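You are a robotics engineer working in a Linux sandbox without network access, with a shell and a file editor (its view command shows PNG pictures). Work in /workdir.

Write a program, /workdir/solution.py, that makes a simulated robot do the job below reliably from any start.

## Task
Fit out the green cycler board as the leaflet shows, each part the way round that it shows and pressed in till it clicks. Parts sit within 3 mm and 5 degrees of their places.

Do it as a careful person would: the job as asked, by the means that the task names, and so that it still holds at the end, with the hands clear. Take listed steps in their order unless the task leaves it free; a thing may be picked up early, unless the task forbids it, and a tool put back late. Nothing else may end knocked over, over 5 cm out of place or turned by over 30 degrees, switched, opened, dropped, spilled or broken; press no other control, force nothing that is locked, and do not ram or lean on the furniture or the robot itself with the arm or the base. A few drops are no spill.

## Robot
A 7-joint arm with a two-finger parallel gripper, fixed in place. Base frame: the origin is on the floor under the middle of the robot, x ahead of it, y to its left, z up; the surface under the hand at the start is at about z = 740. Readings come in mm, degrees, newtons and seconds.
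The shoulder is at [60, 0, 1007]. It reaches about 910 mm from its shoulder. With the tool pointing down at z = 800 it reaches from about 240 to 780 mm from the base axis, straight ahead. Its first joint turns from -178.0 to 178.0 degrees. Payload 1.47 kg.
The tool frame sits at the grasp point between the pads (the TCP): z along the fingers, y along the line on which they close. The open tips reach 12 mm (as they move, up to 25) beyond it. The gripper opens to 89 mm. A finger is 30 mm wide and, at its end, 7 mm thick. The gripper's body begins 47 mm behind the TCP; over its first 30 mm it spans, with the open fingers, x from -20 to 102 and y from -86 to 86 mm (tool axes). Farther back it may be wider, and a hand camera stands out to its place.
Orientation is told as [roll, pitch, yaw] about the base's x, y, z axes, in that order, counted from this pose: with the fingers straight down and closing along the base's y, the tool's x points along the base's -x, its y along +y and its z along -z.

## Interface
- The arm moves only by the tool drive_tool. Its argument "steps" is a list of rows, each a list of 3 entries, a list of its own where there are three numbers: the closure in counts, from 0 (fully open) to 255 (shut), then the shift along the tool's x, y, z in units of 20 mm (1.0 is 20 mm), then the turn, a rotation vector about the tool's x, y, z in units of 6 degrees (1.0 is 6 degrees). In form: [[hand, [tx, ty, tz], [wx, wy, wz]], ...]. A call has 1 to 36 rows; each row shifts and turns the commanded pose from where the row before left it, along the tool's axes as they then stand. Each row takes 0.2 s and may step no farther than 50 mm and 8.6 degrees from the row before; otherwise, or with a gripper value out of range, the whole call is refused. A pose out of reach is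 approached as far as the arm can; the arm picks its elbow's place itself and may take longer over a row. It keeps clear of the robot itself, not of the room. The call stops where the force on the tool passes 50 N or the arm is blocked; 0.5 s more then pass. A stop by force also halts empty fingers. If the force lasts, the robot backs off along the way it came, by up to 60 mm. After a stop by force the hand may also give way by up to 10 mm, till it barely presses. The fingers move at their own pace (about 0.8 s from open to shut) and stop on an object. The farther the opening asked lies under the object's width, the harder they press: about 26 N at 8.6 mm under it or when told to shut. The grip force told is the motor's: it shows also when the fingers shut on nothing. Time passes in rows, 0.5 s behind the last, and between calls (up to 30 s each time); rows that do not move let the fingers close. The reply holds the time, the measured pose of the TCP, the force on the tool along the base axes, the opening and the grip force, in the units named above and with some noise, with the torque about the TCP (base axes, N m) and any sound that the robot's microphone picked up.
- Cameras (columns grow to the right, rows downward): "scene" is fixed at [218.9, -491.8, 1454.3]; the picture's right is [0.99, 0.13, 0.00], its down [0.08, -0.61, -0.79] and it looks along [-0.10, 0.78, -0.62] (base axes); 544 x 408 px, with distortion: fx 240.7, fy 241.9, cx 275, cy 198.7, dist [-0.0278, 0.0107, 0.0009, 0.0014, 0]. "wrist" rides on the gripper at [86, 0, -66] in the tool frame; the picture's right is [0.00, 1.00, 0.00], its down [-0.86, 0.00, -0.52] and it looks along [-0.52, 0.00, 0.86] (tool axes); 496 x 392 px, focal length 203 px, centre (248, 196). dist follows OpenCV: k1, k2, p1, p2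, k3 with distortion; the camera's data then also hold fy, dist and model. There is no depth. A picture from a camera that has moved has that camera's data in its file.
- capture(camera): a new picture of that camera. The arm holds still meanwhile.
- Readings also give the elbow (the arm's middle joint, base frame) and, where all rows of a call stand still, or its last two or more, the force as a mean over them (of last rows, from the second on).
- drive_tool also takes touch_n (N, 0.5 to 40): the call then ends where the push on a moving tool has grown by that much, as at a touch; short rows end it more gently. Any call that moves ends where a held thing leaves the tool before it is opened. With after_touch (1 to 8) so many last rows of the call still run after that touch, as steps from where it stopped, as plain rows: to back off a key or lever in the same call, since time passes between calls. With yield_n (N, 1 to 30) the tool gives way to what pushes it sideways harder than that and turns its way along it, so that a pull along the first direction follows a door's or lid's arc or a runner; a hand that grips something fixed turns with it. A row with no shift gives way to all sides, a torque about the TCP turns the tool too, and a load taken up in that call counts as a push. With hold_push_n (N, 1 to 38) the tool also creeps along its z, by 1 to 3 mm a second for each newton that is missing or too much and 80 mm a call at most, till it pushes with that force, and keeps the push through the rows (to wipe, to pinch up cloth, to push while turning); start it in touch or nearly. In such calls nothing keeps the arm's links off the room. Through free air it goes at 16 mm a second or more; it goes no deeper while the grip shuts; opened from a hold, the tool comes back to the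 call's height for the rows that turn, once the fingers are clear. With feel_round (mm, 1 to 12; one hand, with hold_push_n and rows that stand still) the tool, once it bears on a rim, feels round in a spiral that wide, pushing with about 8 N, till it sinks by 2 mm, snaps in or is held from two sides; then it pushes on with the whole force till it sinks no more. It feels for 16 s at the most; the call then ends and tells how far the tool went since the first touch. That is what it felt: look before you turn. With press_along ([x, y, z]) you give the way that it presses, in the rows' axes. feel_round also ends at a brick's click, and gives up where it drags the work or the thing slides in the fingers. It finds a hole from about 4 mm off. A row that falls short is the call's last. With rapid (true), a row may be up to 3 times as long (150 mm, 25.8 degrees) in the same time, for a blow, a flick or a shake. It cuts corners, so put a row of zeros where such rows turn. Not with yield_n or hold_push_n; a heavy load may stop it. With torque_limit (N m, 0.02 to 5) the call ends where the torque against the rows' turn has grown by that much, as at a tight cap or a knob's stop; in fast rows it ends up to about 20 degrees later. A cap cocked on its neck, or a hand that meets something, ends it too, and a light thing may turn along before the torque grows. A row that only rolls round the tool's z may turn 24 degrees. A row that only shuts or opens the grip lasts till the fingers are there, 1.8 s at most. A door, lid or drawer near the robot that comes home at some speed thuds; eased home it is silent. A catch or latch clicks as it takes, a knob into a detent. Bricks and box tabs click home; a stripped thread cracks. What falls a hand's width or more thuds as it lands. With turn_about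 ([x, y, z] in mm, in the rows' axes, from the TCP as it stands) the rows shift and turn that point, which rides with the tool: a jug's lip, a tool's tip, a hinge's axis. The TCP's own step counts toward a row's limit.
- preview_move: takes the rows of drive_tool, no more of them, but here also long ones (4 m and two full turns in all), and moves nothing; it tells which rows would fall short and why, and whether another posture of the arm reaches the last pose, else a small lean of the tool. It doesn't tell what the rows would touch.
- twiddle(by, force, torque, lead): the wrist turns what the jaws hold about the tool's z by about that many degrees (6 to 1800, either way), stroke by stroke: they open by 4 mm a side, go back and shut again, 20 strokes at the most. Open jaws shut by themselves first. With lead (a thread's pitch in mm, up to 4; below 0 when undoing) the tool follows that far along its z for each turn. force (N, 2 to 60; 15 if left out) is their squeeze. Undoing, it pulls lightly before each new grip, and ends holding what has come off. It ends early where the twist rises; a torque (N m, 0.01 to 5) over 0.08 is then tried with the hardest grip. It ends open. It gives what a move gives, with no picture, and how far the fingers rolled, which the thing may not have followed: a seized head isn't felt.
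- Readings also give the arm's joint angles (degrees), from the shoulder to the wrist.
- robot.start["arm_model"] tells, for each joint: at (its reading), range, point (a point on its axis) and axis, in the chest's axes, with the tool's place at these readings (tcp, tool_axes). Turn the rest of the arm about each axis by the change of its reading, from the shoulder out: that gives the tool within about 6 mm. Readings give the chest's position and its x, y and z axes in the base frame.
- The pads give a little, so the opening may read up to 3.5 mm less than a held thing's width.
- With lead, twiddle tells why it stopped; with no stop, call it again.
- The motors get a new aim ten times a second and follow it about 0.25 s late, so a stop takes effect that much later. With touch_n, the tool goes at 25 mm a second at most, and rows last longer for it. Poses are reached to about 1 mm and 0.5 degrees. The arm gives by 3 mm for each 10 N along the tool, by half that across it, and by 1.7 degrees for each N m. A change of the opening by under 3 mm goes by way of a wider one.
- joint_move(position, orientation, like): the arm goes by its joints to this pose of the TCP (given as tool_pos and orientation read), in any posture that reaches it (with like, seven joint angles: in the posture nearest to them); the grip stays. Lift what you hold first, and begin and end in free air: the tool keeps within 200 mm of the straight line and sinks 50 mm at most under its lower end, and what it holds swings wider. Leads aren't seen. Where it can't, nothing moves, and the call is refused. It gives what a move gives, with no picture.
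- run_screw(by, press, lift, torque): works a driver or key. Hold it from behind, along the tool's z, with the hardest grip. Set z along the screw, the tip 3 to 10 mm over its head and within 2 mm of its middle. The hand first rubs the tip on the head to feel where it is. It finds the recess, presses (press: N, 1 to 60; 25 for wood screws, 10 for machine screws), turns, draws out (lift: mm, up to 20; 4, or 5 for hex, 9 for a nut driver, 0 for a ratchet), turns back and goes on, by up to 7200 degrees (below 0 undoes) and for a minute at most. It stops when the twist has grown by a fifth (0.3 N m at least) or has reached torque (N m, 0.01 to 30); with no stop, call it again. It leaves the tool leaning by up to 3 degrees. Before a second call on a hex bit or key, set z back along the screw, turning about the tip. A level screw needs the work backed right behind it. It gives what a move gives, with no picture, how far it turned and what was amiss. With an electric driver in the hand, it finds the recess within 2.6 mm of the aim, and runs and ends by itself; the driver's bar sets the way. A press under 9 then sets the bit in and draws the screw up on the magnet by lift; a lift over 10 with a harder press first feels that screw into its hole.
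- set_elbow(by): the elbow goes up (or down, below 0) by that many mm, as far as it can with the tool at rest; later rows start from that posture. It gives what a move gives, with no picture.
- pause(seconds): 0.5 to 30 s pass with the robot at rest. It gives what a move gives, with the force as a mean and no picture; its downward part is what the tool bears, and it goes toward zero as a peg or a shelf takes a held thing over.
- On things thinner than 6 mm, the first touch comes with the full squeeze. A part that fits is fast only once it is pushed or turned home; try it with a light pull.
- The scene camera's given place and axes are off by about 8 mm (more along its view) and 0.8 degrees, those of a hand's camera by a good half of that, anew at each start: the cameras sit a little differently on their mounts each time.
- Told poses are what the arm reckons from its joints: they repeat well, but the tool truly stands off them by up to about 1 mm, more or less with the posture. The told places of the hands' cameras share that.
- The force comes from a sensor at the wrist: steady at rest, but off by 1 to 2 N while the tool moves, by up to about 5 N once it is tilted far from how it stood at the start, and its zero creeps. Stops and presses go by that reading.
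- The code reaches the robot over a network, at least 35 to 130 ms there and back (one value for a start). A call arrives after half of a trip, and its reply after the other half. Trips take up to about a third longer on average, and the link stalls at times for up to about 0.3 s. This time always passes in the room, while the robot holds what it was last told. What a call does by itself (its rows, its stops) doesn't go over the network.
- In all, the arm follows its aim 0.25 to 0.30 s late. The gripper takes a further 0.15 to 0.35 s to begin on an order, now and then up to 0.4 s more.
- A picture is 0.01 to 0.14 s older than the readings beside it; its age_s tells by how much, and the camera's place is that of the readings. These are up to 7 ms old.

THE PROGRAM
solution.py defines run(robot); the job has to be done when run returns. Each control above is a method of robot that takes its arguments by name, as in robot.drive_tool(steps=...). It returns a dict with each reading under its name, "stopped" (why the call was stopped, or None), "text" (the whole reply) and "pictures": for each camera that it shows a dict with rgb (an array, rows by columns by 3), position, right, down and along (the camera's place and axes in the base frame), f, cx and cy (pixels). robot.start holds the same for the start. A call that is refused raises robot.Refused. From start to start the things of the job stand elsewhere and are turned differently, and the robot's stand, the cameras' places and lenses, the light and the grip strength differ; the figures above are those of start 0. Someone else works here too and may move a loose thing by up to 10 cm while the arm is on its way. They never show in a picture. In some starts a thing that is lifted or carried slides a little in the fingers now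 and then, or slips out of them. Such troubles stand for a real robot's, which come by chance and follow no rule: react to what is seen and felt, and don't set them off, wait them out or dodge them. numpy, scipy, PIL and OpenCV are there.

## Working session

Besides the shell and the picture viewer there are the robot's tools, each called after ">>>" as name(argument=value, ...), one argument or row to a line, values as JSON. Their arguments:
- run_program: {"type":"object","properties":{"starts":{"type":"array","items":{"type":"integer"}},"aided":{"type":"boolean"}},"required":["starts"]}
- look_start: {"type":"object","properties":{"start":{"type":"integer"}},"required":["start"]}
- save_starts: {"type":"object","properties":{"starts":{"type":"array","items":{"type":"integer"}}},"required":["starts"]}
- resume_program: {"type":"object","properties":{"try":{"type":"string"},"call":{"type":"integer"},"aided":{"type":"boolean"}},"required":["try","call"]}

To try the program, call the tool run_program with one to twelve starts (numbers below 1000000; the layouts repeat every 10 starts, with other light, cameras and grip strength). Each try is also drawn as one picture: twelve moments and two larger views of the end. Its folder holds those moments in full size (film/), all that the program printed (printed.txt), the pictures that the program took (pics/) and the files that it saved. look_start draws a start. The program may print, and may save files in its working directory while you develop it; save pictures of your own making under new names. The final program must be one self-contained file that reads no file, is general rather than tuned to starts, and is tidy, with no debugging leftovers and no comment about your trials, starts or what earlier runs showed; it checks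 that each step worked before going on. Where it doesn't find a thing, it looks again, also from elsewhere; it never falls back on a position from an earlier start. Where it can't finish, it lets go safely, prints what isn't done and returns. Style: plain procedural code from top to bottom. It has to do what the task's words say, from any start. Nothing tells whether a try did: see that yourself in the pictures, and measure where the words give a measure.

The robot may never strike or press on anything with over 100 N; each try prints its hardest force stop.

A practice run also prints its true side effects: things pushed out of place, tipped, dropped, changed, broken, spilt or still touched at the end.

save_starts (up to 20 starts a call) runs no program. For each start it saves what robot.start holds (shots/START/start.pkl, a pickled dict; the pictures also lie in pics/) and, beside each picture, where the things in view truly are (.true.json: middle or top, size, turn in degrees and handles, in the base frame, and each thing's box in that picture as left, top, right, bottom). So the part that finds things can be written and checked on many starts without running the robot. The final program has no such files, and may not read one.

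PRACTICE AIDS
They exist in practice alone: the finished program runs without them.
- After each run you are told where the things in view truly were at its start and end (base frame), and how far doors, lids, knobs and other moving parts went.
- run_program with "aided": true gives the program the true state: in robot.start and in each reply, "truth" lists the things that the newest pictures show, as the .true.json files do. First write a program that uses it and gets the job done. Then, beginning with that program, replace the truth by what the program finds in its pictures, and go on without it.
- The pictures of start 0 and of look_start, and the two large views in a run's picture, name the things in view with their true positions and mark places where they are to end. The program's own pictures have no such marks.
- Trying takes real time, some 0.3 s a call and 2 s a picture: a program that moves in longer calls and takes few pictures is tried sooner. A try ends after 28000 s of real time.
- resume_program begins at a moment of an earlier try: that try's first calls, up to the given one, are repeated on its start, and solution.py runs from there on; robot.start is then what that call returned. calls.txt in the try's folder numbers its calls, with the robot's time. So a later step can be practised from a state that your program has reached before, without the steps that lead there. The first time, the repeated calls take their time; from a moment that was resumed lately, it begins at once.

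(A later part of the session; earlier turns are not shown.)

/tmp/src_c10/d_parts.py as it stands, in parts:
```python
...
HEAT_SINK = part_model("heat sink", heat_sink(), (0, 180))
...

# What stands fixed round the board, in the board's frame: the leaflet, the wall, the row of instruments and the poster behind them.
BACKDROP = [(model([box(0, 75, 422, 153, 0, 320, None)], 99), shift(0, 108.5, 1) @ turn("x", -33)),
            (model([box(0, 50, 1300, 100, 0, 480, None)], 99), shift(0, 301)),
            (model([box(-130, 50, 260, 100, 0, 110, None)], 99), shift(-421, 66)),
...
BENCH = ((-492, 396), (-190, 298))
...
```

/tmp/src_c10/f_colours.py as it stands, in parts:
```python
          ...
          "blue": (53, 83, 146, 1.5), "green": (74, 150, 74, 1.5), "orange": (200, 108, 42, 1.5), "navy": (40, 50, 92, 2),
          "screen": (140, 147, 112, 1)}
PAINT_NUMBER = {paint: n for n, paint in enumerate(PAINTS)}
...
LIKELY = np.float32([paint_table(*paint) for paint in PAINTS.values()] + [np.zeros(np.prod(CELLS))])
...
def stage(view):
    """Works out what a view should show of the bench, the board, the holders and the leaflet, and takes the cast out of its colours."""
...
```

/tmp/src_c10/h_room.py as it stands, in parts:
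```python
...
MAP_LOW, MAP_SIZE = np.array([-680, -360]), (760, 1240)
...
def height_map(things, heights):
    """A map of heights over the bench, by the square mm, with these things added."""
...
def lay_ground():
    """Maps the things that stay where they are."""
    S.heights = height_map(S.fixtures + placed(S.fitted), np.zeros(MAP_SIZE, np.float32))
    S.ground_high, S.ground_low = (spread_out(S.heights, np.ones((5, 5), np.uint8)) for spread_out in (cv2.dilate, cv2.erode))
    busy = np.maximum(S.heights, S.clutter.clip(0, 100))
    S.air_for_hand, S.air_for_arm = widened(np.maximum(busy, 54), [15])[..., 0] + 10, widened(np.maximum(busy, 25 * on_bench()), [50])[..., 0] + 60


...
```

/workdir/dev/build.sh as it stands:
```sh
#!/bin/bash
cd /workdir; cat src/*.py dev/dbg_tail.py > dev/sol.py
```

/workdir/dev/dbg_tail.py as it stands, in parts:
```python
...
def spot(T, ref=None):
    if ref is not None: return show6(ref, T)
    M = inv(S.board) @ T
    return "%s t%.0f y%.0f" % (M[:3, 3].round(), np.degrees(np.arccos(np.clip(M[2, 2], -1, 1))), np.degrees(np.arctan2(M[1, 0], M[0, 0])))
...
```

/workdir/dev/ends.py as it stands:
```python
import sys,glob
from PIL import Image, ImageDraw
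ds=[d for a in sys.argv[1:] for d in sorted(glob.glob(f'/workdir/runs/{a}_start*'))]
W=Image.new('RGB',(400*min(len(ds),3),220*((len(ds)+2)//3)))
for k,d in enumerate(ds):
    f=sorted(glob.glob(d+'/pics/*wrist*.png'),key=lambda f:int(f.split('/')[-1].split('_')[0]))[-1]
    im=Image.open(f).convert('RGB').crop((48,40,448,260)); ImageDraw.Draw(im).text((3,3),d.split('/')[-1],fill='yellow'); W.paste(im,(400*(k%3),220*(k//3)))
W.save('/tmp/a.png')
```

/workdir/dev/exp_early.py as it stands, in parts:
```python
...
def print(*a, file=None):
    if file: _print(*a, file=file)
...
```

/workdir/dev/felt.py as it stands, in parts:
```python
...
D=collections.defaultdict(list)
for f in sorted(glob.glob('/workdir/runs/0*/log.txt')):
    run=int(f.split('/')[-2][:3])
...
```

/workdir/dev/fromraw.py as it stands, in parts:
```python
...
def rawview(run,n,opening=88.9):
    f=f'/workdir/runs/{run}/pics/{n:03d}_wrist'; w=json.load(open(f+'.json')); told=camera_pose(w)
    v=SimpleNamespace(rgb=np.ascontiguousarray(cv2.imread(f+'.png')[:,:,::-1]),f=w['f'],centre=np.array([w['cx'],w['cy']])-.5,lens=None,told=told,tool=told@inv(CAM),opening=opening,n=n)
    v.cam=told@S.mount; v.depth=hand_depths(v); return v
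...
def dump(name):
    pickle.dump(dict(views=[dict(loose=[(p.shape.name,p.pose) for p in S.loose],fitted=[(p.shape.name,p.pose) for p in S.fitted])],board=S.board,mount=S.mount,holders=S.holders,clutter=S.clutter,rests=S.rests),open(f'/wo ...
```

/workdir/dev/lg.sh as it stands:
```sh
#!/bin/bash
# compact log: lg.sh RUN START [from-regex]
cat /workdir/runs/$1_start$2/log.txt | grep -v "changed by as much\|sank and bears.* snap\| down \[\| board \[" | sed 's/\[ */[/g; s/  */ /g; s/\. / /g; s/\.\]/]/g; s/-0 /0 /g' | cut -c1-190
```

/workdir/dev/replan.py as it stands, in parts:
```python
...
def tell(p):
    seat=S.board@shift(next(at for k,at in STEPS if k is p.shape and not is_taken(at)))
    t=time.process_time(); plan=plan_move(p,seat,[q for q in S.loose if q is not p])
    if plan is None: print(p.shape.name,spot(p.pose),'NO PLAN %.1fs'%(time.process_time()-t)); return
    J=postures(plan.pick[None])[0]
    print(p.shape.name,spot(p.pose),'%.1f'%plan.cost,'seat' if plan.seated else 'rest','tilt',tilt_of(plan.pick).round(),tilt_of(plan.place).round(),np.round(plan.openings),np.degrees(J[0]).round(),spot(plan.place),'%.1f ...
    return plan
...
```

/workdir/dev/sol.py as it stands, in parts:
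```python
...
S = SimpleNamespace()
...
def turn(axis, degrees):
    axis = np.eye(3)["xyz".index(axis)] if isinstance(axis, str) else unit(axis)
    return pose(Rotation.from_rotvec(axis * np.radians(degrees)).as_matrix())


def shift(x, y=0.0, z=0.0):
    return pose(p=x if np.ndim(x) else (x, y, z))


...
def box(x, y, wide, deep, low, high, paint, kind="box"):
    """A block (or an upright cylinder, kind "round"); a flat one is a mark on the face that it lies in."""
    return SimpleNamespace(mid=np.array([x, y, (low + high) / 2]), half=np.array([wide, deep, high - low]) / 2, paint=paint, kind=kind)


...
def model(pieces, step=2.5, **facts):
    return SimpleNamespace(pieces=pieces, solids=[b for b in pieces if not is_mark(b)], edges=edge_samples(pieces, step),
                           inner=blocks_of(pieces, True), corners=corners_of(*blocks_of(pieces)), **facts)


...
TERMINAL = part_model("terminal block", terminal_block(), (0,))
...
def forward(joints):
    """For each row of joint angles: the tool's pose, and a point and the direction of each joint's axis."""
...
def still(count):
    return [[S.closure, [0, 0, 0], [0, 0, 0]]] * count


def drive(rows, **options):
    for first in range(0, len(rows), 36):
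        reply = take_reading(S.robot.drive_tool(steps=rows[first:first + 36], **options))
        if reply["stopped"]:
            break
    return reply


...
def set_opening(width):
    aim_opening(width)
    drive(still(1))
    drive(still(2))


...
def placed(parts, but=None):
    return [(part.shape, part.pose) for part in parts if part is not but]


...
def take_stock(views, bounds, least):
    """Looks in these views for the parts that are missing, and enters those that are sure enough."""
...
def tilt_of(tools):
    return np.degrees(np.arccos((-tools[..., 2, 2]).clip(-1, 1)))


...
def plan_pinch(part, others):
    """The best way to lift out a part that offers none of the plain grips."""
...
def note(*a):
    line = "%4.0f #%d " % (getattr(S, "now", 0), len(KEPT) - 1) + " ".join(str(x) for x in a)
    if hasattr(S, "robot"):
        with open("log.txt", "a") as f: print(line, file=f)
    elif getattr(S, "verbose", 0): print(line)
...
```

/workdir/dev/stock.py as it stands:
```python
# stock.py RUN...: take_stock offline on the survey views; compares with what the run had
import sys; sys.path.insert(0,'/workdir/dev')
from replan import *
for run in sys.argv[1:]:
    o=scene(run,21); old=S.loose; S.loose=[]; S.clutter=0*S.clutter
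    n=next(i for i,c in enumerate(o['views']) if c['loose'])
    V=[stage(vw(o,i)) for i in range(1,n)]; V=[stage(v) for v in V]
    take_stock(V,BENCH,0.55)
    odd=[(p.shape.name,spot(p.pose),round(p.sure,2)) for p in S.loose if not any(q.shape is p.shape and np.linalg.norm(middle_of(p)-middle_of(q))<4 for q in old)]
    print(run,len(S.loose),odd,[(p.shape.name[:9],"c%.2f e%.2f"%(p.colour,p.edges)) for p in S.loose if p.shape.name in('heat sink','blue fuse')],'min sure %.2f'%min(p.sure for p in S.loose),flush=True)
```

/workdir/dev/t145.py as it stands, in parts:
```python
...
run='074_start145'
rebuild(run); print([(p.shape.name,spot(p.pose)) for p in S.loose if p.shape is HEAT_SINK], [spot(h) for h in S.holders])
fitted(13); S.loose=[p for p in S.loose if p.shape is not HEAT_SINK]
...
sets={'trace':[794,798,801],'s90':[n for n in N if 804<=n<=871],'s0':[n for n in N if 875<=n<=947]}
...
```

View /tmp/a.png

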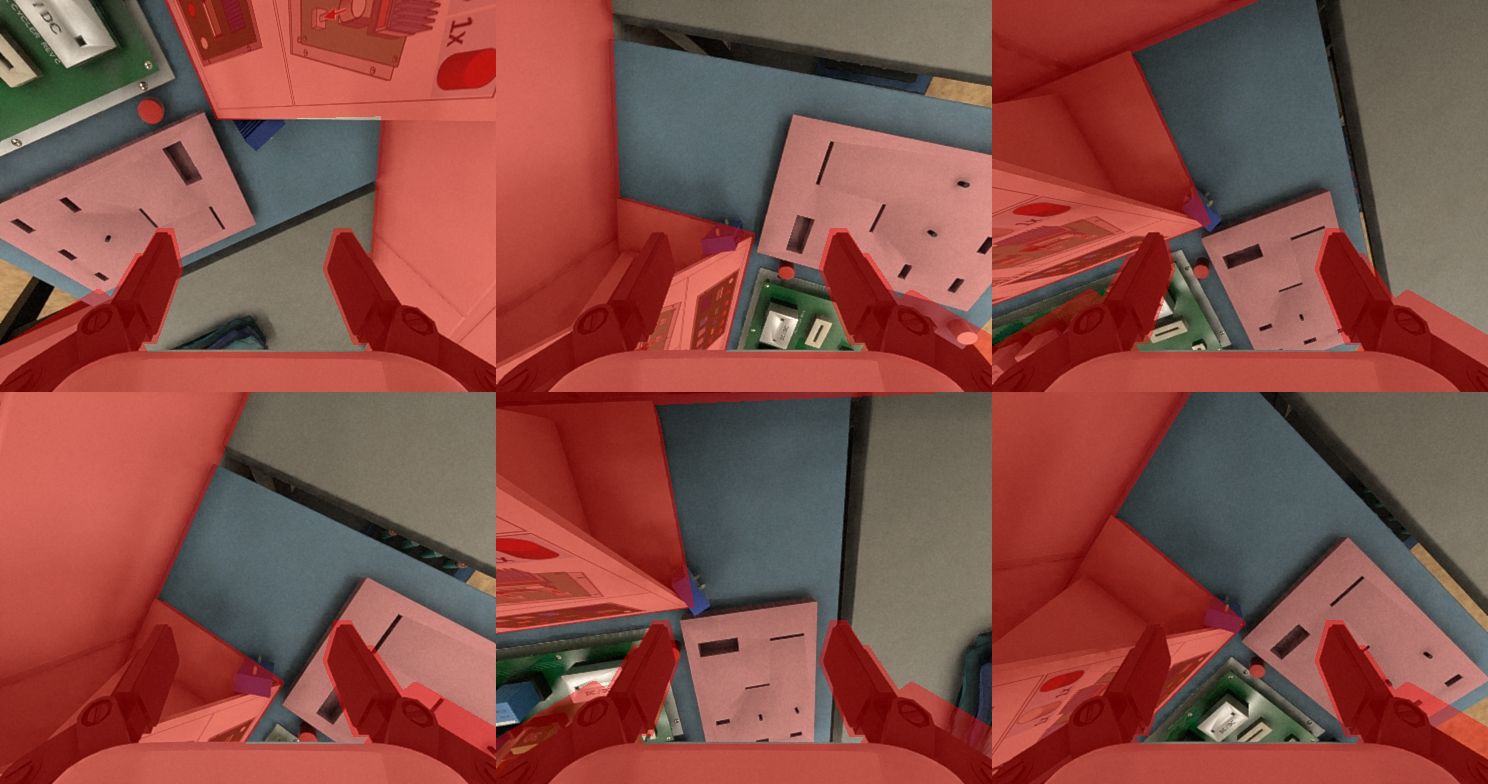

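```bash
cd /workdir && grep -n "BACKDROP\|ground_low\|ground_high\|BLANK\|S.fixtures\|\"floor\"" src/*.py dev/pv.py dev/dbg_tail.py | cut -c1-170; cp -r src /tmp/src_v073; python - <<'E'
import cv2,numpy as np
ims=[]
for n in (822,896,748):
    im=cv2.imread(f'runs/074_start145/pics/{n}_wrist.png'); ims.append((255*(im/255.)**.7).astype('u1'))
cv2.imwrite('/tmp/b.png',np.hstack(ims))
im=cv2.imread('runs/074_start145/pics/822_wrist.png')[:,:,::-1]
for x,y in ((140,120),(100,80),(130,40),(30,30),(250,100),(60,160)): print((x,y),im[y-3:y+3,x-3:x+3].mean((0,1)).round())
E
```

```text
src/d_parts.py:84:BACKDROP = [(model([box(0, 75, 422, 153, 0, 320, None)], 99), shift(0, 108.5, 1) @ turn("x", -33)),
src/f_colours.py:6:PAINTS = {"bench": (92, 112, 124, 1), "foam": (195, 133, 133, 1), "board": (48, 88, 48, 1.5), "floor": (180, 140, 95, 1.5),
src/f_colours.py:12:BLANK = len(PAINTS)
src/f_colours.py:38:LIKELY[PAINT_NUMBER["floor"]] = np.mean([LIKELY[PAINT_NUMBER[paint]] for paint in ("floor", "steel", "black", "bench")], 0)
src/f_colours.py:77:                view.depth[part][front], view.expected[part][front] = depth[front], PAINT_NUMBER[piece.paint] if known else BLANK
src/f_colours.py:94:    view.expected = np.where(hand < bench, BLANK, np.where(within, PAINT_NUMBER["bench"], PAINT_NUMBER["floor"])).astype(np.uint8)
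src/f_colours.py:95:    draw(view, S.fixtures, True)
src/f_colours.py:124:    return np.where(view.expected == BLANK, 0, (np.log(odds) / 2).clip(-1, 1)).astype(np.float32)
src/g_find.py:55:        shown += (area * (view.expected[row, column] != BLANK)).sum(1)
src/g_find.py:66:    floats = -depths_in(S.ground_high, Ts, shape.rim)
src/g_find.py:67:    sinks = np.maximum(depths_in(S.ground_low, Ts, shape.rim[shape.rim[:, 2] >= 0]), S.board[2, 3] - apply(Ts, shape.corners)[..., 2].min(1))
src/g_find.py:97:    Ts[:, 2, 3] += depths_in(S.ground_low, Ts, shape.rim)
src/g_find.py:165:        seen[seen] = (nearest(view.depth, pixel[seen]) > depth[seen]) & (nearest(view.expected, pixel[seen]) != BLANK)
src/h_room.py:30:    S.heights = height_map(S.fixtures + placed(S.fitted), np.zeros(MAP_SIZE, np.float32))
src/h_room.py:31:    S.ground_high, S.ground_low = (spread_out(S.heights, np.ones((5, 5), np.uint8)) for spread_out in (cv2.dilate, cv2.erode))
src/i_look.py:62:    S.fixtures = [(BOARD, board)] + [(shape, board @ place) for shape, place in BACKDROP] + [(HOLDER, T) for T in holders]
dev/dbg_tail.py:25:    pickle.dump(dict(views=KEPT, fits=FITS, board=S.board, mount=S.mount, holders=[T for _, T in S.fixtures[5:]], clutter=S.clutter, rests=getattr(S, "
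(140, 120) [89. 80. 66.]
(100, 80) [64. 56. 45.]
(130, 40) [70. 62. 49.]
(30, 30) [73. 64. 51.]
(250, 100) [76. 89. 93.]
(60, 160) [135. 107.  95.]
```

View /tmp/b.png

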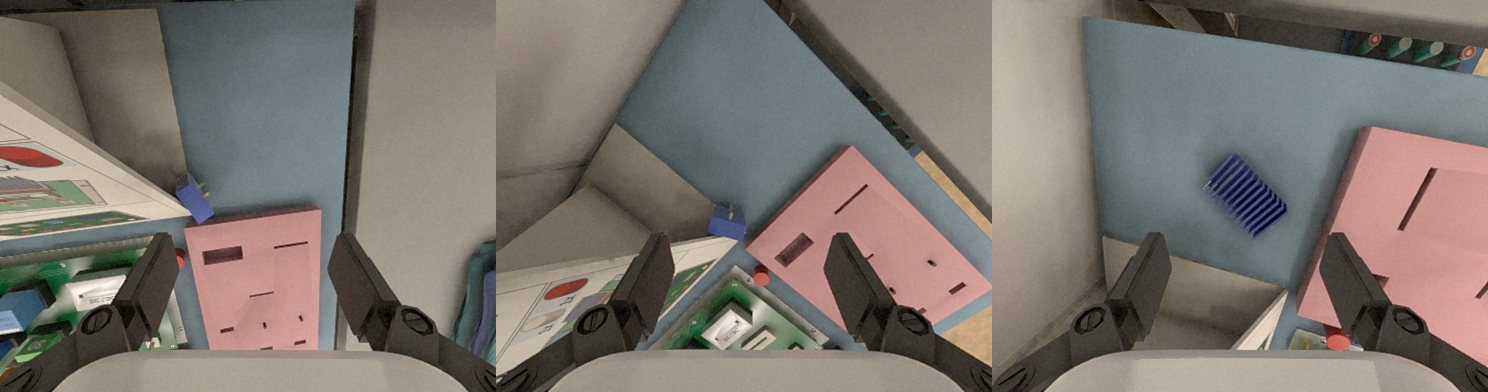

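```bash
cd /workdir && python - <<'E'
import sys; sys.path.insert(0,'dev')
def sub(f,a,b):
    s=open(f).read(); assert s.count(a)==1,(f,a,s.count(a)); open(f,'w').write(s.replace(a,b))
sub('src/d_parts.py','''# What stands fixed round the board, in the board's frame: the leaflet, the wall, the row of instruments and the poster behind them.
BACKDROP = [(model([box(0, 75, 422, 153, 0, 320, None)], 99), shift(0, 108.5, 1) @ turn("x", -33)),
''','''LEAFLET = model([box(0, 1.5, 422, 6, 0, 320, None)], 99)

# What stands fixed round the board, in the board's frame: the leaflet, its foot, the wall, the row of instruments and the poster behind them.
BACKDROP = [(LEAFLET, shift(0, 108.5, 1) @ turn("x", -33)),
            (model([box(0, 96, 422, 192, 0, 0.8, "card")], 99), shift(0, 108.5)),
''')
sub('src/f_colours.py','"screen": (140, 147, 112, 1)}','"screen": (140, 147, 112, 1), "card": (200, 184, 160, 1.5)}')
sub('src/f_colours.py','''("floor", "steel", "black", "bench")], 0)
''','''("floor", "steel", "black", "bench")], 0)
LIKELY[PAINT_NUMBER["card"]] = np.max([LIKELY[PAINT_NUMBER[paint]] for paint in ("card", "white", "steel", "grey", "black")], 0)
''')
sub('src/h_room.py','''    """Maps the things that stay where they are."""
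    S.heights = height_map(S.fixtures + placed(S.fitted), np.zeros(MAP_SIZE, np.float32))
    S.ground_high, S.ground_low = (spread_out(S.heights, np.ones((5, 5), np.uint8)) for spread_out in (cv2.dilate, cv2.erode))
''','''    """Maps the things that stay where they are. A part can lie under the leaflet, but the hand keeps over it."""
    under = height_map([thing for thing in S.fixtures if thing[0] is not LEAFLET] + placed(S.fitted), np.zeros(MAP_SIZE, np.float32))
    S.heights = height_map([thing for thing in S.fixtures if thing[0] is LEAFLET], under)
    S.ground_high, S.ground_low = cv2.dilate(S.heights, np.ones((5, 5), np.uint8)), cv2.erode(under, np.ones((5, 5), np.uint8))
''')
sub('dev/dbg_tail.py','[T for _, T in S.fixtures[5:]]','S.holders')
E
dev/build.sh; cat >> dev/t145.py <<'E'
V=[stage(rawview(run,n)) for n in sets['s90']]; take_stock(V,BENCH,0.55)
for p in S.loose:
    p.tries=0
    if p.shape is HEAT_SINK:
        print(spot(p.pose),p.sure,p.lead); tell(p)
        pl=plan_pinch(p,[q for q in S.loose if q is not p]); print('pinch',None if pl is None else (pl.cost,pl.width,tilt_of(pl.pick)))
dump(run)
E
OMP_NUM_THREADS=1 python dev/t145.py
```

```text
[('heat sink', '[294. 165.   6.] t0 y57')] ['[277. -21.  -0.] t0 y0', '[-263.  -25.   -0.] t0 y-0']
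trace 3 [(0.202, array([212., 138.,  15.]))]
 near [798, 801, 794]
  [223. 143.  29.] t80 y179 [216. 140.  30.] c0.75 e0.73 sure 1.03 [0.]
  stock [('[223. 143.  29.] t80 y179', np.float64(1.03))]
s90 17 [(0.278, array([216., 138.,  19.]))]
 near [818, 815, 822, 808, 867]
  [223. 143.  29.] t80 y-2 [216. 140.  30.] c0.82 e0.64 sure 0.94 [0.]
  stock [('[223. 143.  29.] t80 y-2', np.float64(0.96))]
s0 18 [(0.282, array([212., 142.,  15.]))]
 near [896, 887, 891, 884, 900]
  [223. 143.  29.] t80 y176 [216. 140.  31.] c0.76 e0.59 sure 0.89 [0.]
  stock [('[223. 143.  29.] t80 y-4', np.float64(0.92))]
[223. 143.  29.] t80 y-2 0.9617195741281834 0.19283018852897083
heat sink [223. 143.  29.] t80 y-2 NO PLAN 2.5s
pinch (np.float64(1.752412133914842), np.float64(16.0), np.float64(15.000000000000043))
```

```bash
cd /workdir; echo "145 13" > /tmp/resume_start; echo 0 > /tmp/resume_force; cat dev/sol.py dev/exp_resume.py > solution.py; ls -d runs/0[67]*/out.pkl | tr '\n' ' '; nproc; (for r in 072_start120 072_start121 071_start82 072_start123 057_start74 070_start95 070_start96 070_start97 071_start98 071_start99; do echo $r; done | OMP_NUM_THREADS=1 xargs -P 3 -n 1 python dev/stock.py > /tmp/stock.txt 2>&1 &)
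```

```text
runs/060_start81/out.pkl runs/060_start85/out.pkl runs/060_start86/out.pkl runs/060_start87/out.pkl runs/060_start89/out.pkl runs/061_start91/out.pkl runs/061_start93/out.pkl runs/064_start91/out.pkl runs/065_start91/out.pkl runs/066_start91/out.pkl runs/067_start93/out.pkl runs/068_start3/out.pkl runs/068_start6/out.pkl runs/068_start8/out.pkl runs/069_start1/out.pkl runs/069_start11/out.pkl runs/069_start71/out.pkl runs/069_start81/out.pkl runs/069_start91/out.pkl runs/070_start101/out.pkl runs/070_start103/out.pkl runs/070_start95/out.pkl runs/070_start96/out.pkl runs/070_start97/out.pkl runs/071_start111/out.pkl runs/071_start80/out.pkl runs/071_start82/out.pkl runs/071_start98/out.pkl runs/071_start99/out.pkl runs/072_start120/out.pkl runs/072_start121/out.pkl runs/072_start123/out.pkl runs/072_start131/out.pkl runs/072_start133/out.pkl runs/074_start145/out.pkl 2
```

>>> save_starts(
  starts=[145],
)

```text
shots/145: start.pkl, pics/000_scene.true.json, pics/000_wrist.true.json
```

>>> resume_program(
  try="074_start145",
  call=729,
)

```text
start 145: the program ran to its end; ended at 1517 s after 185 calls; force stops 0; side effects: none; picture: runs/077_start145/film.png
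truly, at the start (base frame, mm): blue relay middle [328.0, 582.0, 758.0], turned 107.0 degrees; red fuse middle [439.0, 599.0, 744.0], turned 153.0 degrees; terminal block middle [482.0, 106.0, 751.0], turned -133.0 degrees; grey relay middle [332.0, 246.0, 758.0], turned 126.0 degrees; yellow fuse middle [442.0, 518.0, 744.0], turned 81.0 degrees; terminal block middle [843.0, 6.0, 753.0], turned 29.0 degrees; grey relay middle [172.0, 414.0, 758.0], turned -1.0 degrees; blue fuse middle [180.0, 346.0, 744.0], turned -37.0 degrees; terminal block middle [758.0, -77.0, 753.0], turned -114.0 degrees; blue relay middle [319.0, 452.0, 766.0], turned 135.0 degrees; green fuse middle [507.0, 624.0, 744.0], turned 151.0 degrees; terminal block middle [644.0, -101.0, 753.0], turned 86.0 degrees; converter module middle [643.0, 91.0, 753.0], turned -139.0 degrees; display module middle [550.0, 58.0, 750.0], turned 132.0 degrees; red knob middle [694.0, 148.0, 748.0], turned 129.0 degrees; white knob middle [528.0, 7.0, 748.0], turned -159.0 degrees
truly, at the end (base frame, mm): blue relay middle [472.0, 355.0, 776.0], turned -46.0 degrees; red fuse middle [434.0, 318.0, 774.0], turned 135.0 degrees; terminal block middle [507.0, 179.0, 771.0], turned -45.0 degrees; grey relay middle [507.0, 320.0, 776.0], turned -45.0 degrees; yellow fuse middle [470.0, 283.0, 774.0], turned 135.0 degrees; terminal block middle [436.0, 250.0, 771.0], turned -45.0 degrees; grey relay middle [542.0, 285.0, 776.0], turned -44.0 degrees; blue fuse middle [505.0, 247.0, 774.0], turned 135.0 degrees; terminal block middle [472.0, 214.0, 771.0], turned -45.0 degrees; blue relay middle [577.0, 250.0, 776.0], turned -45.0 degrees; green fuse middle [540.0, 212.0, 774.0], turned 135.0 degrees;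 terminal block middle [401.0, 285.0, 771.0], turned -45.0 degrees; converter module middle [636.0, 194.0, 768.0], turned -45.0 degrees; display module middle [550.0, 58.0, 750.0], turned 132.0 degrees; red knob middle [694.0, 148.0, 748.0], turned 129.0 degrees; white knob middle [528.0, 7.0, 748.0], turned -159.0 degrees
```

```bash
cd /workdir && cp dev/final_v073.py solution.py; dev/lg.sh 077 145; cat /tmp/stock.txt; python dev/ends.py 077
```

```text
1221 #-1 > the held thing left the tool None [-0.5 0.1 -0.2] 0.0
1352 #20 stock 17 44 [-3.2 3.1 -5.2 0.4 0 -0.3] ['[277 -22 -0] t0 y-0', '[-264 -22 -0] t0 y0']
1352 #20 fitted ['green fuse', 'yellow fuse', 'blue relay', 'grey relay', 'converter', 'terminal block', 'blue relay', 'blue fuse', 'grey relay', 'terminal block', 'terminal block', 'termina
1352 #20 ==== step heat sink
1352 #20 pinch heat sink [224 142 29] t79 y-1 1.8 w16 tilt 15
1387 #21 track [0.3 -0.2 -0.1 0.9] c0.85 e0.74
1387 #21 refit heat sink 5 [224 142 29] t79 y-3 c0.78 e0.62 lead 0.13
1410 #22 in hand [0 -0.6 0 ] c0.77 e0.38 [-4.4 -0.8 4 ] c0.88 e0.65 [-7.1 -0.5 4.1] c0.90 e0.80 1.1 0 
1418 #23 track [-0.1 0.9 0.4 0.6] c0.75 e0.79
1424 #24 refit heat sink 2 [34 -132 28] t90 y-58 c1.03 e0.73 lead 0.21
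1432 #25 refit heat sink 3 [34 -132 29] t90 y58 c0.93 e0.72 lead 0.25
1432 #25 plan heat sink 6.2 rest [34 -132 29] t90 y58 tilt 30.0 60.0 [44 44] carry 0.7 press 5.0
1440 #26 track [0.3 -0.1 -0.4 0.6] c1.29 e0.65
1462 #27 in hand [-0.1 -0.2 -0.1] c1.27 e0.48 [-3.9 -0.3 4.1] c1.35 e0.54 [-5.2 0.6 5.7] c1.24 e0.49 0.4 1 
1470 #28 track [0.5 0.2 -0.1 0.4] c1.28 e0.53
1470 #28 plan heat sink 0.9 seat [-264 -8 24] t0 y-180 tilt 0.0 0.0 [44 44] carry 0.5 press 0.9
1480 #29 track [0.4 -0.1 -0.6 1.1] c1.26 e0.65
1500 #30 in hand [-0.1 0.5 -0.1] c1.80 e0.68 [2.1 0 4 ] c0.49 e0.40 [-5.6 0.2 6.8] c1.92 e0.45 4.3 0 
1504 #30 touch [0.1 0 0.1 0 0.1 0 ] [-0.1 -0.5 1.1] 0
1507 #30 > None snap [-6.1 -3.8 15.1] 34.1
1507 #30 pushed [0.4 -0.1 -1 -0.1 0.2 0 ] [-6.1 -3.8 15.1] 1
1516 #31 standing [0.1 0 0 0.1] c1.85 e0.71
1516 #31 result True
1517 #31 end; cpu 47 fitted 14
072_start121 17 [] [('blue fuse', 'c0.82 e0.76'), ('heat sink', 'c1.05 e0.54')] min sure 0.84
072_start120 17 [] [('blue fuse', 'c0.83 e0.60'), ('heat sink', 'c1.12 e0.60')] min sure 0.77
072_start123 17 [] [('blue fuse', 'c0.73 e0.55'), ('heat sink', 'c0.99 e0.50')] min sure 0.80
071_start82 17 [] [('blue fuse', 'c0.77 e0.56'), ('heat sink', 'c1.19 e0.46')] min sure 0.69
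057_start74 17 [] [('blue fuse', 'c0.96 e0.75'), ('heat sink', 'c1.08 e0.52')] min sure 0.82
070_start95 17 [] [('blue fuse', 'c0.83 e0.66'), ('heat sink', 'c1.19 e0.53')] min sure 0.79
070_start96 17 [] [('blue fuse', 'c0.91 e0.70'), ('heat sink', 'c1.21 e0.53')] min sure 0.83
070_start97 17 [] [('blue fuse', 'c0.88 e0.56'), ('heat sink', 'c1.04 e0.50')] min sure 0.76
071_start99 17 [] [('blue fuse', 'c0.90 e0.76'), ('heat sink', 'c1.16 e0.49')] min sure 0.79
071_start98 17 [] [('blue fuse', 'c0.88 e0.66'), ('heat sink', 'c0.85 e0.49')] min sure 0.79
```

View /tmp/a.png

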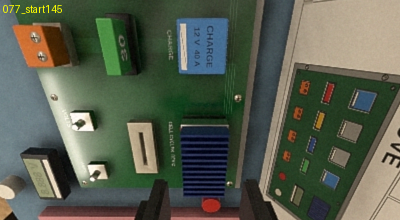

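```bash
cd /workdir; ls runs/*/log.txt | wc -l; for f in runs/0{2[5-9],3*,48,57,60,70,71,72}_start*/log.txt; do [ -f $f ] || continue; grep -H -B2 -A3 "left the tool" $f | grep -v "changed by as much" | sed 's/\[ */[/g; s/  */ /g; s/\. / /g; s/\.\]/]/g; s/runs\///; s/\/log.txt//' | cut -c1-150 | grep "left the\|lost" ; done | head -70; cat dev/dbg_tail.py
```

```text
174
026_start21: 913 #75 > stopped in row 3: the held thing left the tool None [-0.2 -1.1 0.5] 0.0
026_start21: 956 #78 > stopped in row 1: the held thing left the tool None [-0.5 -0.8 0.1] 0.0
026_start21- 961 #78 lost converter [322 82 30] t1 y-87
026_start21- 980 #81 lost red knob [341 -50 17] t2 y-54
026_start21:1028 #85 > stopped in row 3: the held thing left the tool None [-0.1 -1 -0.1] 0.0
026_start21-1033 #85 lost converter [321 87 87] t2 y-88
026_start21:1160 #97 > stopped in row 9: the held thing left the tool None [-0.1 -0.8 0.2] 15.2
026_start21-1170 #97 lost converter [105 46 45] t0 y-0
026_start21-1278 #117 lost red knob [331 -77 17] t1 y-78
026_start21-1278 #117 lost white knob [304 -88 16] t1 y134
026_start21:1366 #123 > stopped in row 9: the held thing left the tool None [-0.1 -1.4 1.1] 18.0
026_start21-1382 #123 lost converter [105 47 46] t0 y0
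026_start21-1496 #143 lost white knob [295 -94 16] t0 y85
026_start21-1496 #143 lost red knob [311 -84 16] t2 y143
026_start21:1531 #146 > stopped in row 9: the held thing left the tool None [-0.2 -1.3 -0.6] 32.4
026_start21-1546 #146 lost converter [105 46 46] t0 y0
026_start21:1718 #171 > stopped in row 9: the held thing left the tool None [-0.3 -1.7 0.2] 10.8
026_start21-1734 #171 lost converter [104 47 46] t0 y0
027_start21: 932 #-1 > stopped in row 1: the held thing left the tool None [0.4 -1.6 4 ] 0.0
028_start1: 31 #-1 > stopped in row 5: the held thing left the tool None [1.8 1.4 1.2] 0.0
036_start60: 862 #69 > the held thing left the tool None [0.3 0.3 0.9] 0.0
036_start60- 866 #69 lost terminal block [314 -33 92] t91 y-44
036_start67: 725 #70 > the held thing left the tool thud [1.9 -0.1 -0.1] 0.0
036_start67- 730 #70 lost yellow fuse [-214 126 125] t73 y-8
036_start67:1039 #89 > the held thing left the tool None [0.3 0.2 0 ] 0.0
036_start67-1044 #89 lost blue fuse [-191 -42 78] t85 y-6
036_start67:2006 #171 > the held thing left the tool None [0.2 0.3 -0.2] 0.0
036_start67-2010 #171 lost white knob [247 40 90] t1 y12
037_start1: 346 #33 > stopped in row 9: the held thing left the tool None [0.4 -0.3 0.2] 27.5
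037_start1: 406 #38 > the held thing left the tool thud [0.5 -0.8 -0.1] 0.0
037_start1- 411 #38 lost converter [106 47 117] t0 y0
037_start1: 604 #56 > stopped in row 9: the held thing left the tool None [0.8 -0.6 0.2] 47.2
037_start1: 640 #59 > stopped in row 9: the held thing left the tool None [0.2 -0.9 0.1] 14.5
037_start1: 736 #66 > stopped in row 1: the held thing left the tool None [-0.4 -0.4 -0.2] 0.0
037_start1- 742 #66 lost converter [105 48 58] t0 y-0
037_start1: 828 #74 > stopped in row 1: the held thing left the tool None [1 -0.6 0.6] 0.0
037_start1- 833 #74 lost converter [115 54 62] t8 y-10
037_start1: 867 #78 > stopped in row 9: the held thing left the tool None [0.5 -0.7 -0.1] 23.2
037_start11: 174 #21 > stopped in row 9: the held thing left the tool None [0.2 0.1 -0.1] 22.0
037_start11: 225 #26 > stopped in row 9: the held thing left the tool None [-0.1 0.3 -1.2] 0.0
037_start11: 342 #35 > stopped in row 9: the held thing left the tool None [0.9 0.2 -0.3] 12.3
037_start11: 399 #40 > stopped in row 9: the held thing left the tool None [0.4 -0.5 -1.1] 5.1
037_start11: 630 #57 > stopped in row 9: the held thing left the tool None [0.1 0.2 -0.9] 0.0
037_start11: 685 #62 > stopped in row 9: the held thing left the tool None [1 -0.4 -0.6] 20.7
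037_start21: 193 #23 > stopped in row 9: the held thing left the tool None [-0.3 0 -0.5] 0.0
037_start21: 283 #29 > stopped in row 9: the held thing left the tool None [-0.4 -0.7 -0.3] 16.0
037_start21: 338 #34 > stopped in row 9: the held thing left the tool None [-0.7 -1.4 -1.4] 2.8
037_start21: 648 #58 > stopped in row 9: the held thing left the tool None [0.3 -0.8 -0.9] 25.6
037_start21: 703 #63 > the held thing left the tool None [0.5 -0.6 0.1] 0.0
037_start21- 707 #63 lost converter [266 111 85] t0 y-73
037_start21: 911 #80 > stopped in row 9: the held thing left the tool None [0.1 -0.7 -0.2] 18.8
037_start21: 969 #85 > stopped in row 6: the held thing left the tool None [-0.4 -1.3 0.2] 10.8
037_start21- 974 #85 lost converter [293 96 87] t0 y-89
037_start31: 175 #21 > stopped in row 9: the held thing left the tool None [0 -0.1 -0.4] 0.0
037_start31: 291 #31 > stopped in row 9: the held thing left the tool None [-0.1 0.4 0.1] 14.0
037_start31- 329 #36 lost terminal block [377 20 9] t1 y-128
037_start31: 341 #36 > stopped in row 9: the held thing left the tool None [0.1 0.6 -0.5] 13.5
037_start31: 475 #49 > stopped in row 4: the held thing left the tool None [0.5 0.5 1 ] 0.0
037_start31: 531 #54 > stopped in row 9: the held thing left the tool None [0.1 1.1 0.1] 0.0
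037_start31: 650 #64 > stopped in row 8: the held thing left the tool None [0 1.1 -0.2] 20.5
037_start31: 708 #69 > stopped in row 9: the held thing left the tool None [0.2 1.2 -0.4] 19.5
048_start71: 546 #45 > the held thing left the tool None [3.5 1 1 ] 0.0
048_start71- 551 #45 lost blue fuse [-263 -6 110] t89 y-91
048_start71: 768 #62 > stopped in row 1: the held thing left the tool None [-0.3 -0.2 0.5] 0.0
048_start71:1506 #111 > stopped in row 9: the held thing left the tool None [0.1 -0.3 0.3] 23.1
048_start71:2041 #153 > stopped in row 11: the held thing left the tool None [0.1 -0.1 -0.3] 0.0
048_start71:2410 #168 > stopped in row 9: the held thing left the tool None [0.7 0.1 0.1] 0.0
048_start77: 278 #27 > stopped in row 8: the held thing left the tool None [0.4 0.7 0.6] 0.0
048_start77- 292 #28 lost grey relay [-261 266 11] t2 y-173
057_start76: 562 #45 > the held thing left the tool None [-1.6 -0.4 -0.7] 0.0


# ---- dev only
import pickle, time
np.set_printoptions(precision=1, suppress=True, linewidth=200)
KEPT, FITS, T0, LOG = [], [], time.process_time(), []
def note(*a):
    line = "%4.0f #%d " % (getattr(S, "now", 0), len(KEPT) - 1) + " ".join(str(x) for x in a)
    if hasattr(S, "robot"):
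        with open("log.txt", "a") as f: print(line, file=f)
    elif getattr(S, "verbose", 0): print(line)
def show6(A, B): return offset(A, B) * [1, 1, 1, 57.3, 57.3, 57.3]
def spot(T, ref=None):
    if ref is not None: return show6(ref, T)
    M = inv(S.board) @ T
    return "%s t%.0f y%.0f" % (M[:3, 3].round(), np.degrees(np.arccos(np.clip(M[2, 2], -1, 1))), np.degrees(np.arctan2(M[1, 0], M[0, 0])))
def keep(view):
    view.n = len(KEPT)
    KEPT.append(dict(rgb=view.rgb, f=view.f, centre=view.centre, told=view.told, tool=view.tool, opening=view.opening,
                     loose=[(p.shape.name, p.pose) for p in S.loose], fitted=[(p.shape.name, p.pose) for p in S.fitted]))
def keep_fit(view, fit): FITS.append((view.n, fit.shape.name, fit.pose))
def keep_due(view, due):
    if view.n < len(KEPT): KEPT[view.n]["due"] = due
def finish():
    pickle.dump(dict(views=KEPT, fits=FITS, board=S.board, mount=S.mount, holders=S.holders, clutter=S.clutter, rests=getattr(S, "rests", [])), open("out.pkl", "wb"))
    note("end; cpu %.0f" % (time.process_time() - T0), "fitted", len(S.fitted))
def photograph():
    drive(still(1)); r = S.robot.capture(camera="wrist"); v = view_of(r["pictures"]["wrist"]); KEPT[-1]["truth"] = r.get("truth"); return v
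_take, _run = take_reading, run
class Abort(BaseException): pass
HITS = []
def take_reading(reply):
    S.now = reply.get("t", 0)
    _take(reply)
    if "passed its limit" in str(reply["stopped"]) or "blocked" in str(reply["stopped"]): HITS.append(1)
    S.calls = getattr(S, "calls", 0) + 1
    if S.calls > 2400 or len(HITS) >= MAX_HITS or S.now > MAX_TIME or len(KEPT) > MAX_PICS:
        try: view_of(S.robot.capture(camera="wrist")["pictures"]["wrist"])
        except Exception: pass
        raise Abort("hits %d t %.0f pics %d" % (len(HITS), S.now, len(KEPT)))
    return reply
MAX_HITS, MAX_TIME, MAX_PICS = 10, 4200, 340
def run(robot):
    try: _run(robot)
    except Abort as e:
        note("ABORT", e); print("ABORT", e); finish()
    except Exception:
        import traceback; note(traceback.format_exc()); finish(); raise
```

```bash
cd /workdir && n=0; for d in runs/0{36,48,57,60,70,71,72}_start*; do [ -f $d/log.txt ] || continue; n=$((n+1)); grep -A1 "> the held thing left the tool" $d/log.txt | sed "s/\[ */[/g; s/  */ /g; s/\. / /g; s/\.\]/]/g; s|^|$(basename $d) |" | cut -c1-130 | grep -v "^.* --$"; done; echo $n runs; for s in 57_start76 70_start97; do dev/lg.sh 0${s%_start*} ${s#*start} | grep -B4 -A9 "> the held thing left"; done
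```

```text
036_start60  862 #69 > the held thing left the tool None [0.3 0.3 0.9] 0.0
036_start60  862 #69 way 0 0 [3 10 1 -15 -0 5 90]
036_start67  725 #70 > the held thing left the tool thud [1.9 -0.1 -0.1] 0.0
036_start67  725 #70 way 45 20 [29 18 14 -21 69 65 127]
036_start67 1039 #89 > the held thing left the tool None [0.3 0.2 0 ] 0.0
036_start67 1039 #89 way 0 0 [-15 -5 5 2 14 17 74]
036_start67 2006 #171 > the held thing left the tool None [0.2 0.3 -0.2] 0.0
036_start67 2006 #171 way 0 0 [-5 23 0 -36 -1 12 74]
048_start71  546 #45 > the held thing left the tool None [3.5 1 1 ] 0.0
048_start71  546 #45 way 45 120 [45 56 7 -67 -66 86 -10]
057_start76  562 #45 > the held thing left the tool None [-1.6 -0.4 -0.7] 0.0
057_start76  562 #45 way 0 0 [-3 -6 2 6 -0 -0 19]
070_start97 1099 #88 > the held thing left the tool None [0.9 -0.7 0 ] 0.0
070_start97 1099 #88 way 0 0 [27 17 5 -17 -13 12 152]
35 runs
 536 #44 ==== step 6 blue fuse
 536 #44 plan blue fuse 14.6 rest [-236 -158 4] t91 y115 tilt 1.0 0.0 [42 42] carry 2.9 press inf
 544 #45 track [0.4 0.1 0.1 0.3] c0.78 e0.64
 544 #45 refit blue fuse 5 [-236 -158 5] t92 y-66 c0.90 e0.63 lead 0.55
 562 #45 > the held thing left the tool None [-1.6 -0.4 -0.7] 0.0
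 562 #45 way 0 0 [-3 -6 2 6 0 0 19]
 567 #45 lost blue fuse [-281 6 90] t90 y-139
 585 #48 plan blue fuse 11.8 rest [-328 36 21] t92 y92 tilt 3.0 0.0 [39 39] carry 1.2 press 2.8
 592 #49 track [-0.1 0.5 0 0.6] c0.57 e0.60
 592 #49 refit blue fuse 4 [-328 36 21] t91 y93 c0.71 e0.63 lead 0.51
 618 #50 in hand [-0.1 -0.4 -0.2] c0.57 e0.50 [-4.6 0.1 3.9] c0.66 e0.57 [-4.3 0 3.5] c0.69 e0.60 1.0 0 
 627 #51 track [-0.3 -0.7 -0.2 0.6] c0.78 e0.64
 627 #51 plan blue fuse 7.9 seat [-267 33 21] t91 y-60 tilt 61.0 30.0 [39 39] carry 2.0 press 5.4
 639 #52 track [-0.6 0 -0.2 0.1] c0.73 e0.75
1069 #86 in hand [-0.1 0.3 -0.1] c0.08 e0.69 [-4.5 0.2 3.9] c0.19 e0.74 [-3.2 0.2 1.7] c0.19 e0.68 0.6 0 
1077 #87 track [-0.2 -0.2 0 0.2] c0.43 e0.79
1077 #87 plan terminal block 5.2 seat [-268 45 28] t90 y94 tilt 60.0 30.0 [27 27] carry 0.8 press 2.7
1083 #88 track [-0.1 0 -0.1 0.3] c0.71 e0.60
1099 #88 > the held thing left the tool None [0.9 -0.7 0 ] 0.0
1099 #88 way 0 0 [27 17 5 -17 -13 12 152]
1104 #88 lost terminal block [-179 39 79] t66 y-81
1128 #92 refit terminal block 4 [-300 21 35] t178 y3 c0.50 e0.59 lead 0.06
1137 #93 refit terminal block 5 [-300 22 36] t178 y3 c0.52 e0.59 lead 0.05
1144 #94 refit terminal block 5 [-300 21 35] t177 y3 c0.43 e0.58 lead 0.09
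1153 #95 refit terminal block 5 [-300 22 35] t177 y3 c0.50 e0.57 lead 0.14
1153 #95 plan terminal block 10.4 rest [-300 22 35] t177 y3 tilt 50.0 40.0 [27 27] carry 1.1 press 6.2
1163 #96 track [-0.1 0 0 0.2] c0.82 e0.81
1163 #96 refit terminal block 5 [-300 22 34] t177 y4 c0.59 e0.63 lead 0.11
```

```bash
cd /workdir && cat > dev/exp_drop.py <<'E'

MAX_HITS, MAX_TIME, MAX_PICS = 12, 5000, 420
_swing, DROPPED = swing, []
def swing(goal, joints):
    if not hasattr(S, "dice"): S.dice = np.random.default_rng(int(abs(S.joints.sum()) * 1e6) + int(S.robot.start["pictures"]["wrist"]["rgb"].sum()))
    far = np.abs(joints - S.joints).max()
    if S.held and S.opening > 3 and len(DROPPED) < 12 and DROPPED.count(S.held.shape.name) < 1 + (S.held.shape is TERMINAL) and S.dice.random() < 0.3 * min(far, 1.3):
        posture = S.joints + S.dice.uniform(0.15, 1) * (joints - S.joints)
        try: _swing(forward(posture[None])[0][0], posture)
        except S.robot.Refused: return _swing(goal, joints)
        DROPPED.append(S.held.shape.name)
        note("DROP", S.held.shape.name, spot(S.tool @ S.load))
        set_opening(min(S.opening + 14, 88)); drive(still(3)); set_opening(0)
        S.stopped = "forced drop"
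        return dict(stopped=S.stopped)
    return _swing(goal, joints)
E
sed -i 's/S.calls > 2400/S.calls > 3200/' dev/dbg_tail.py; dev/build.sh; cat dev/sol.py dev/exp_drop.py > solution.py; python -m py_compile solution.py
```

```text
(no output)
```

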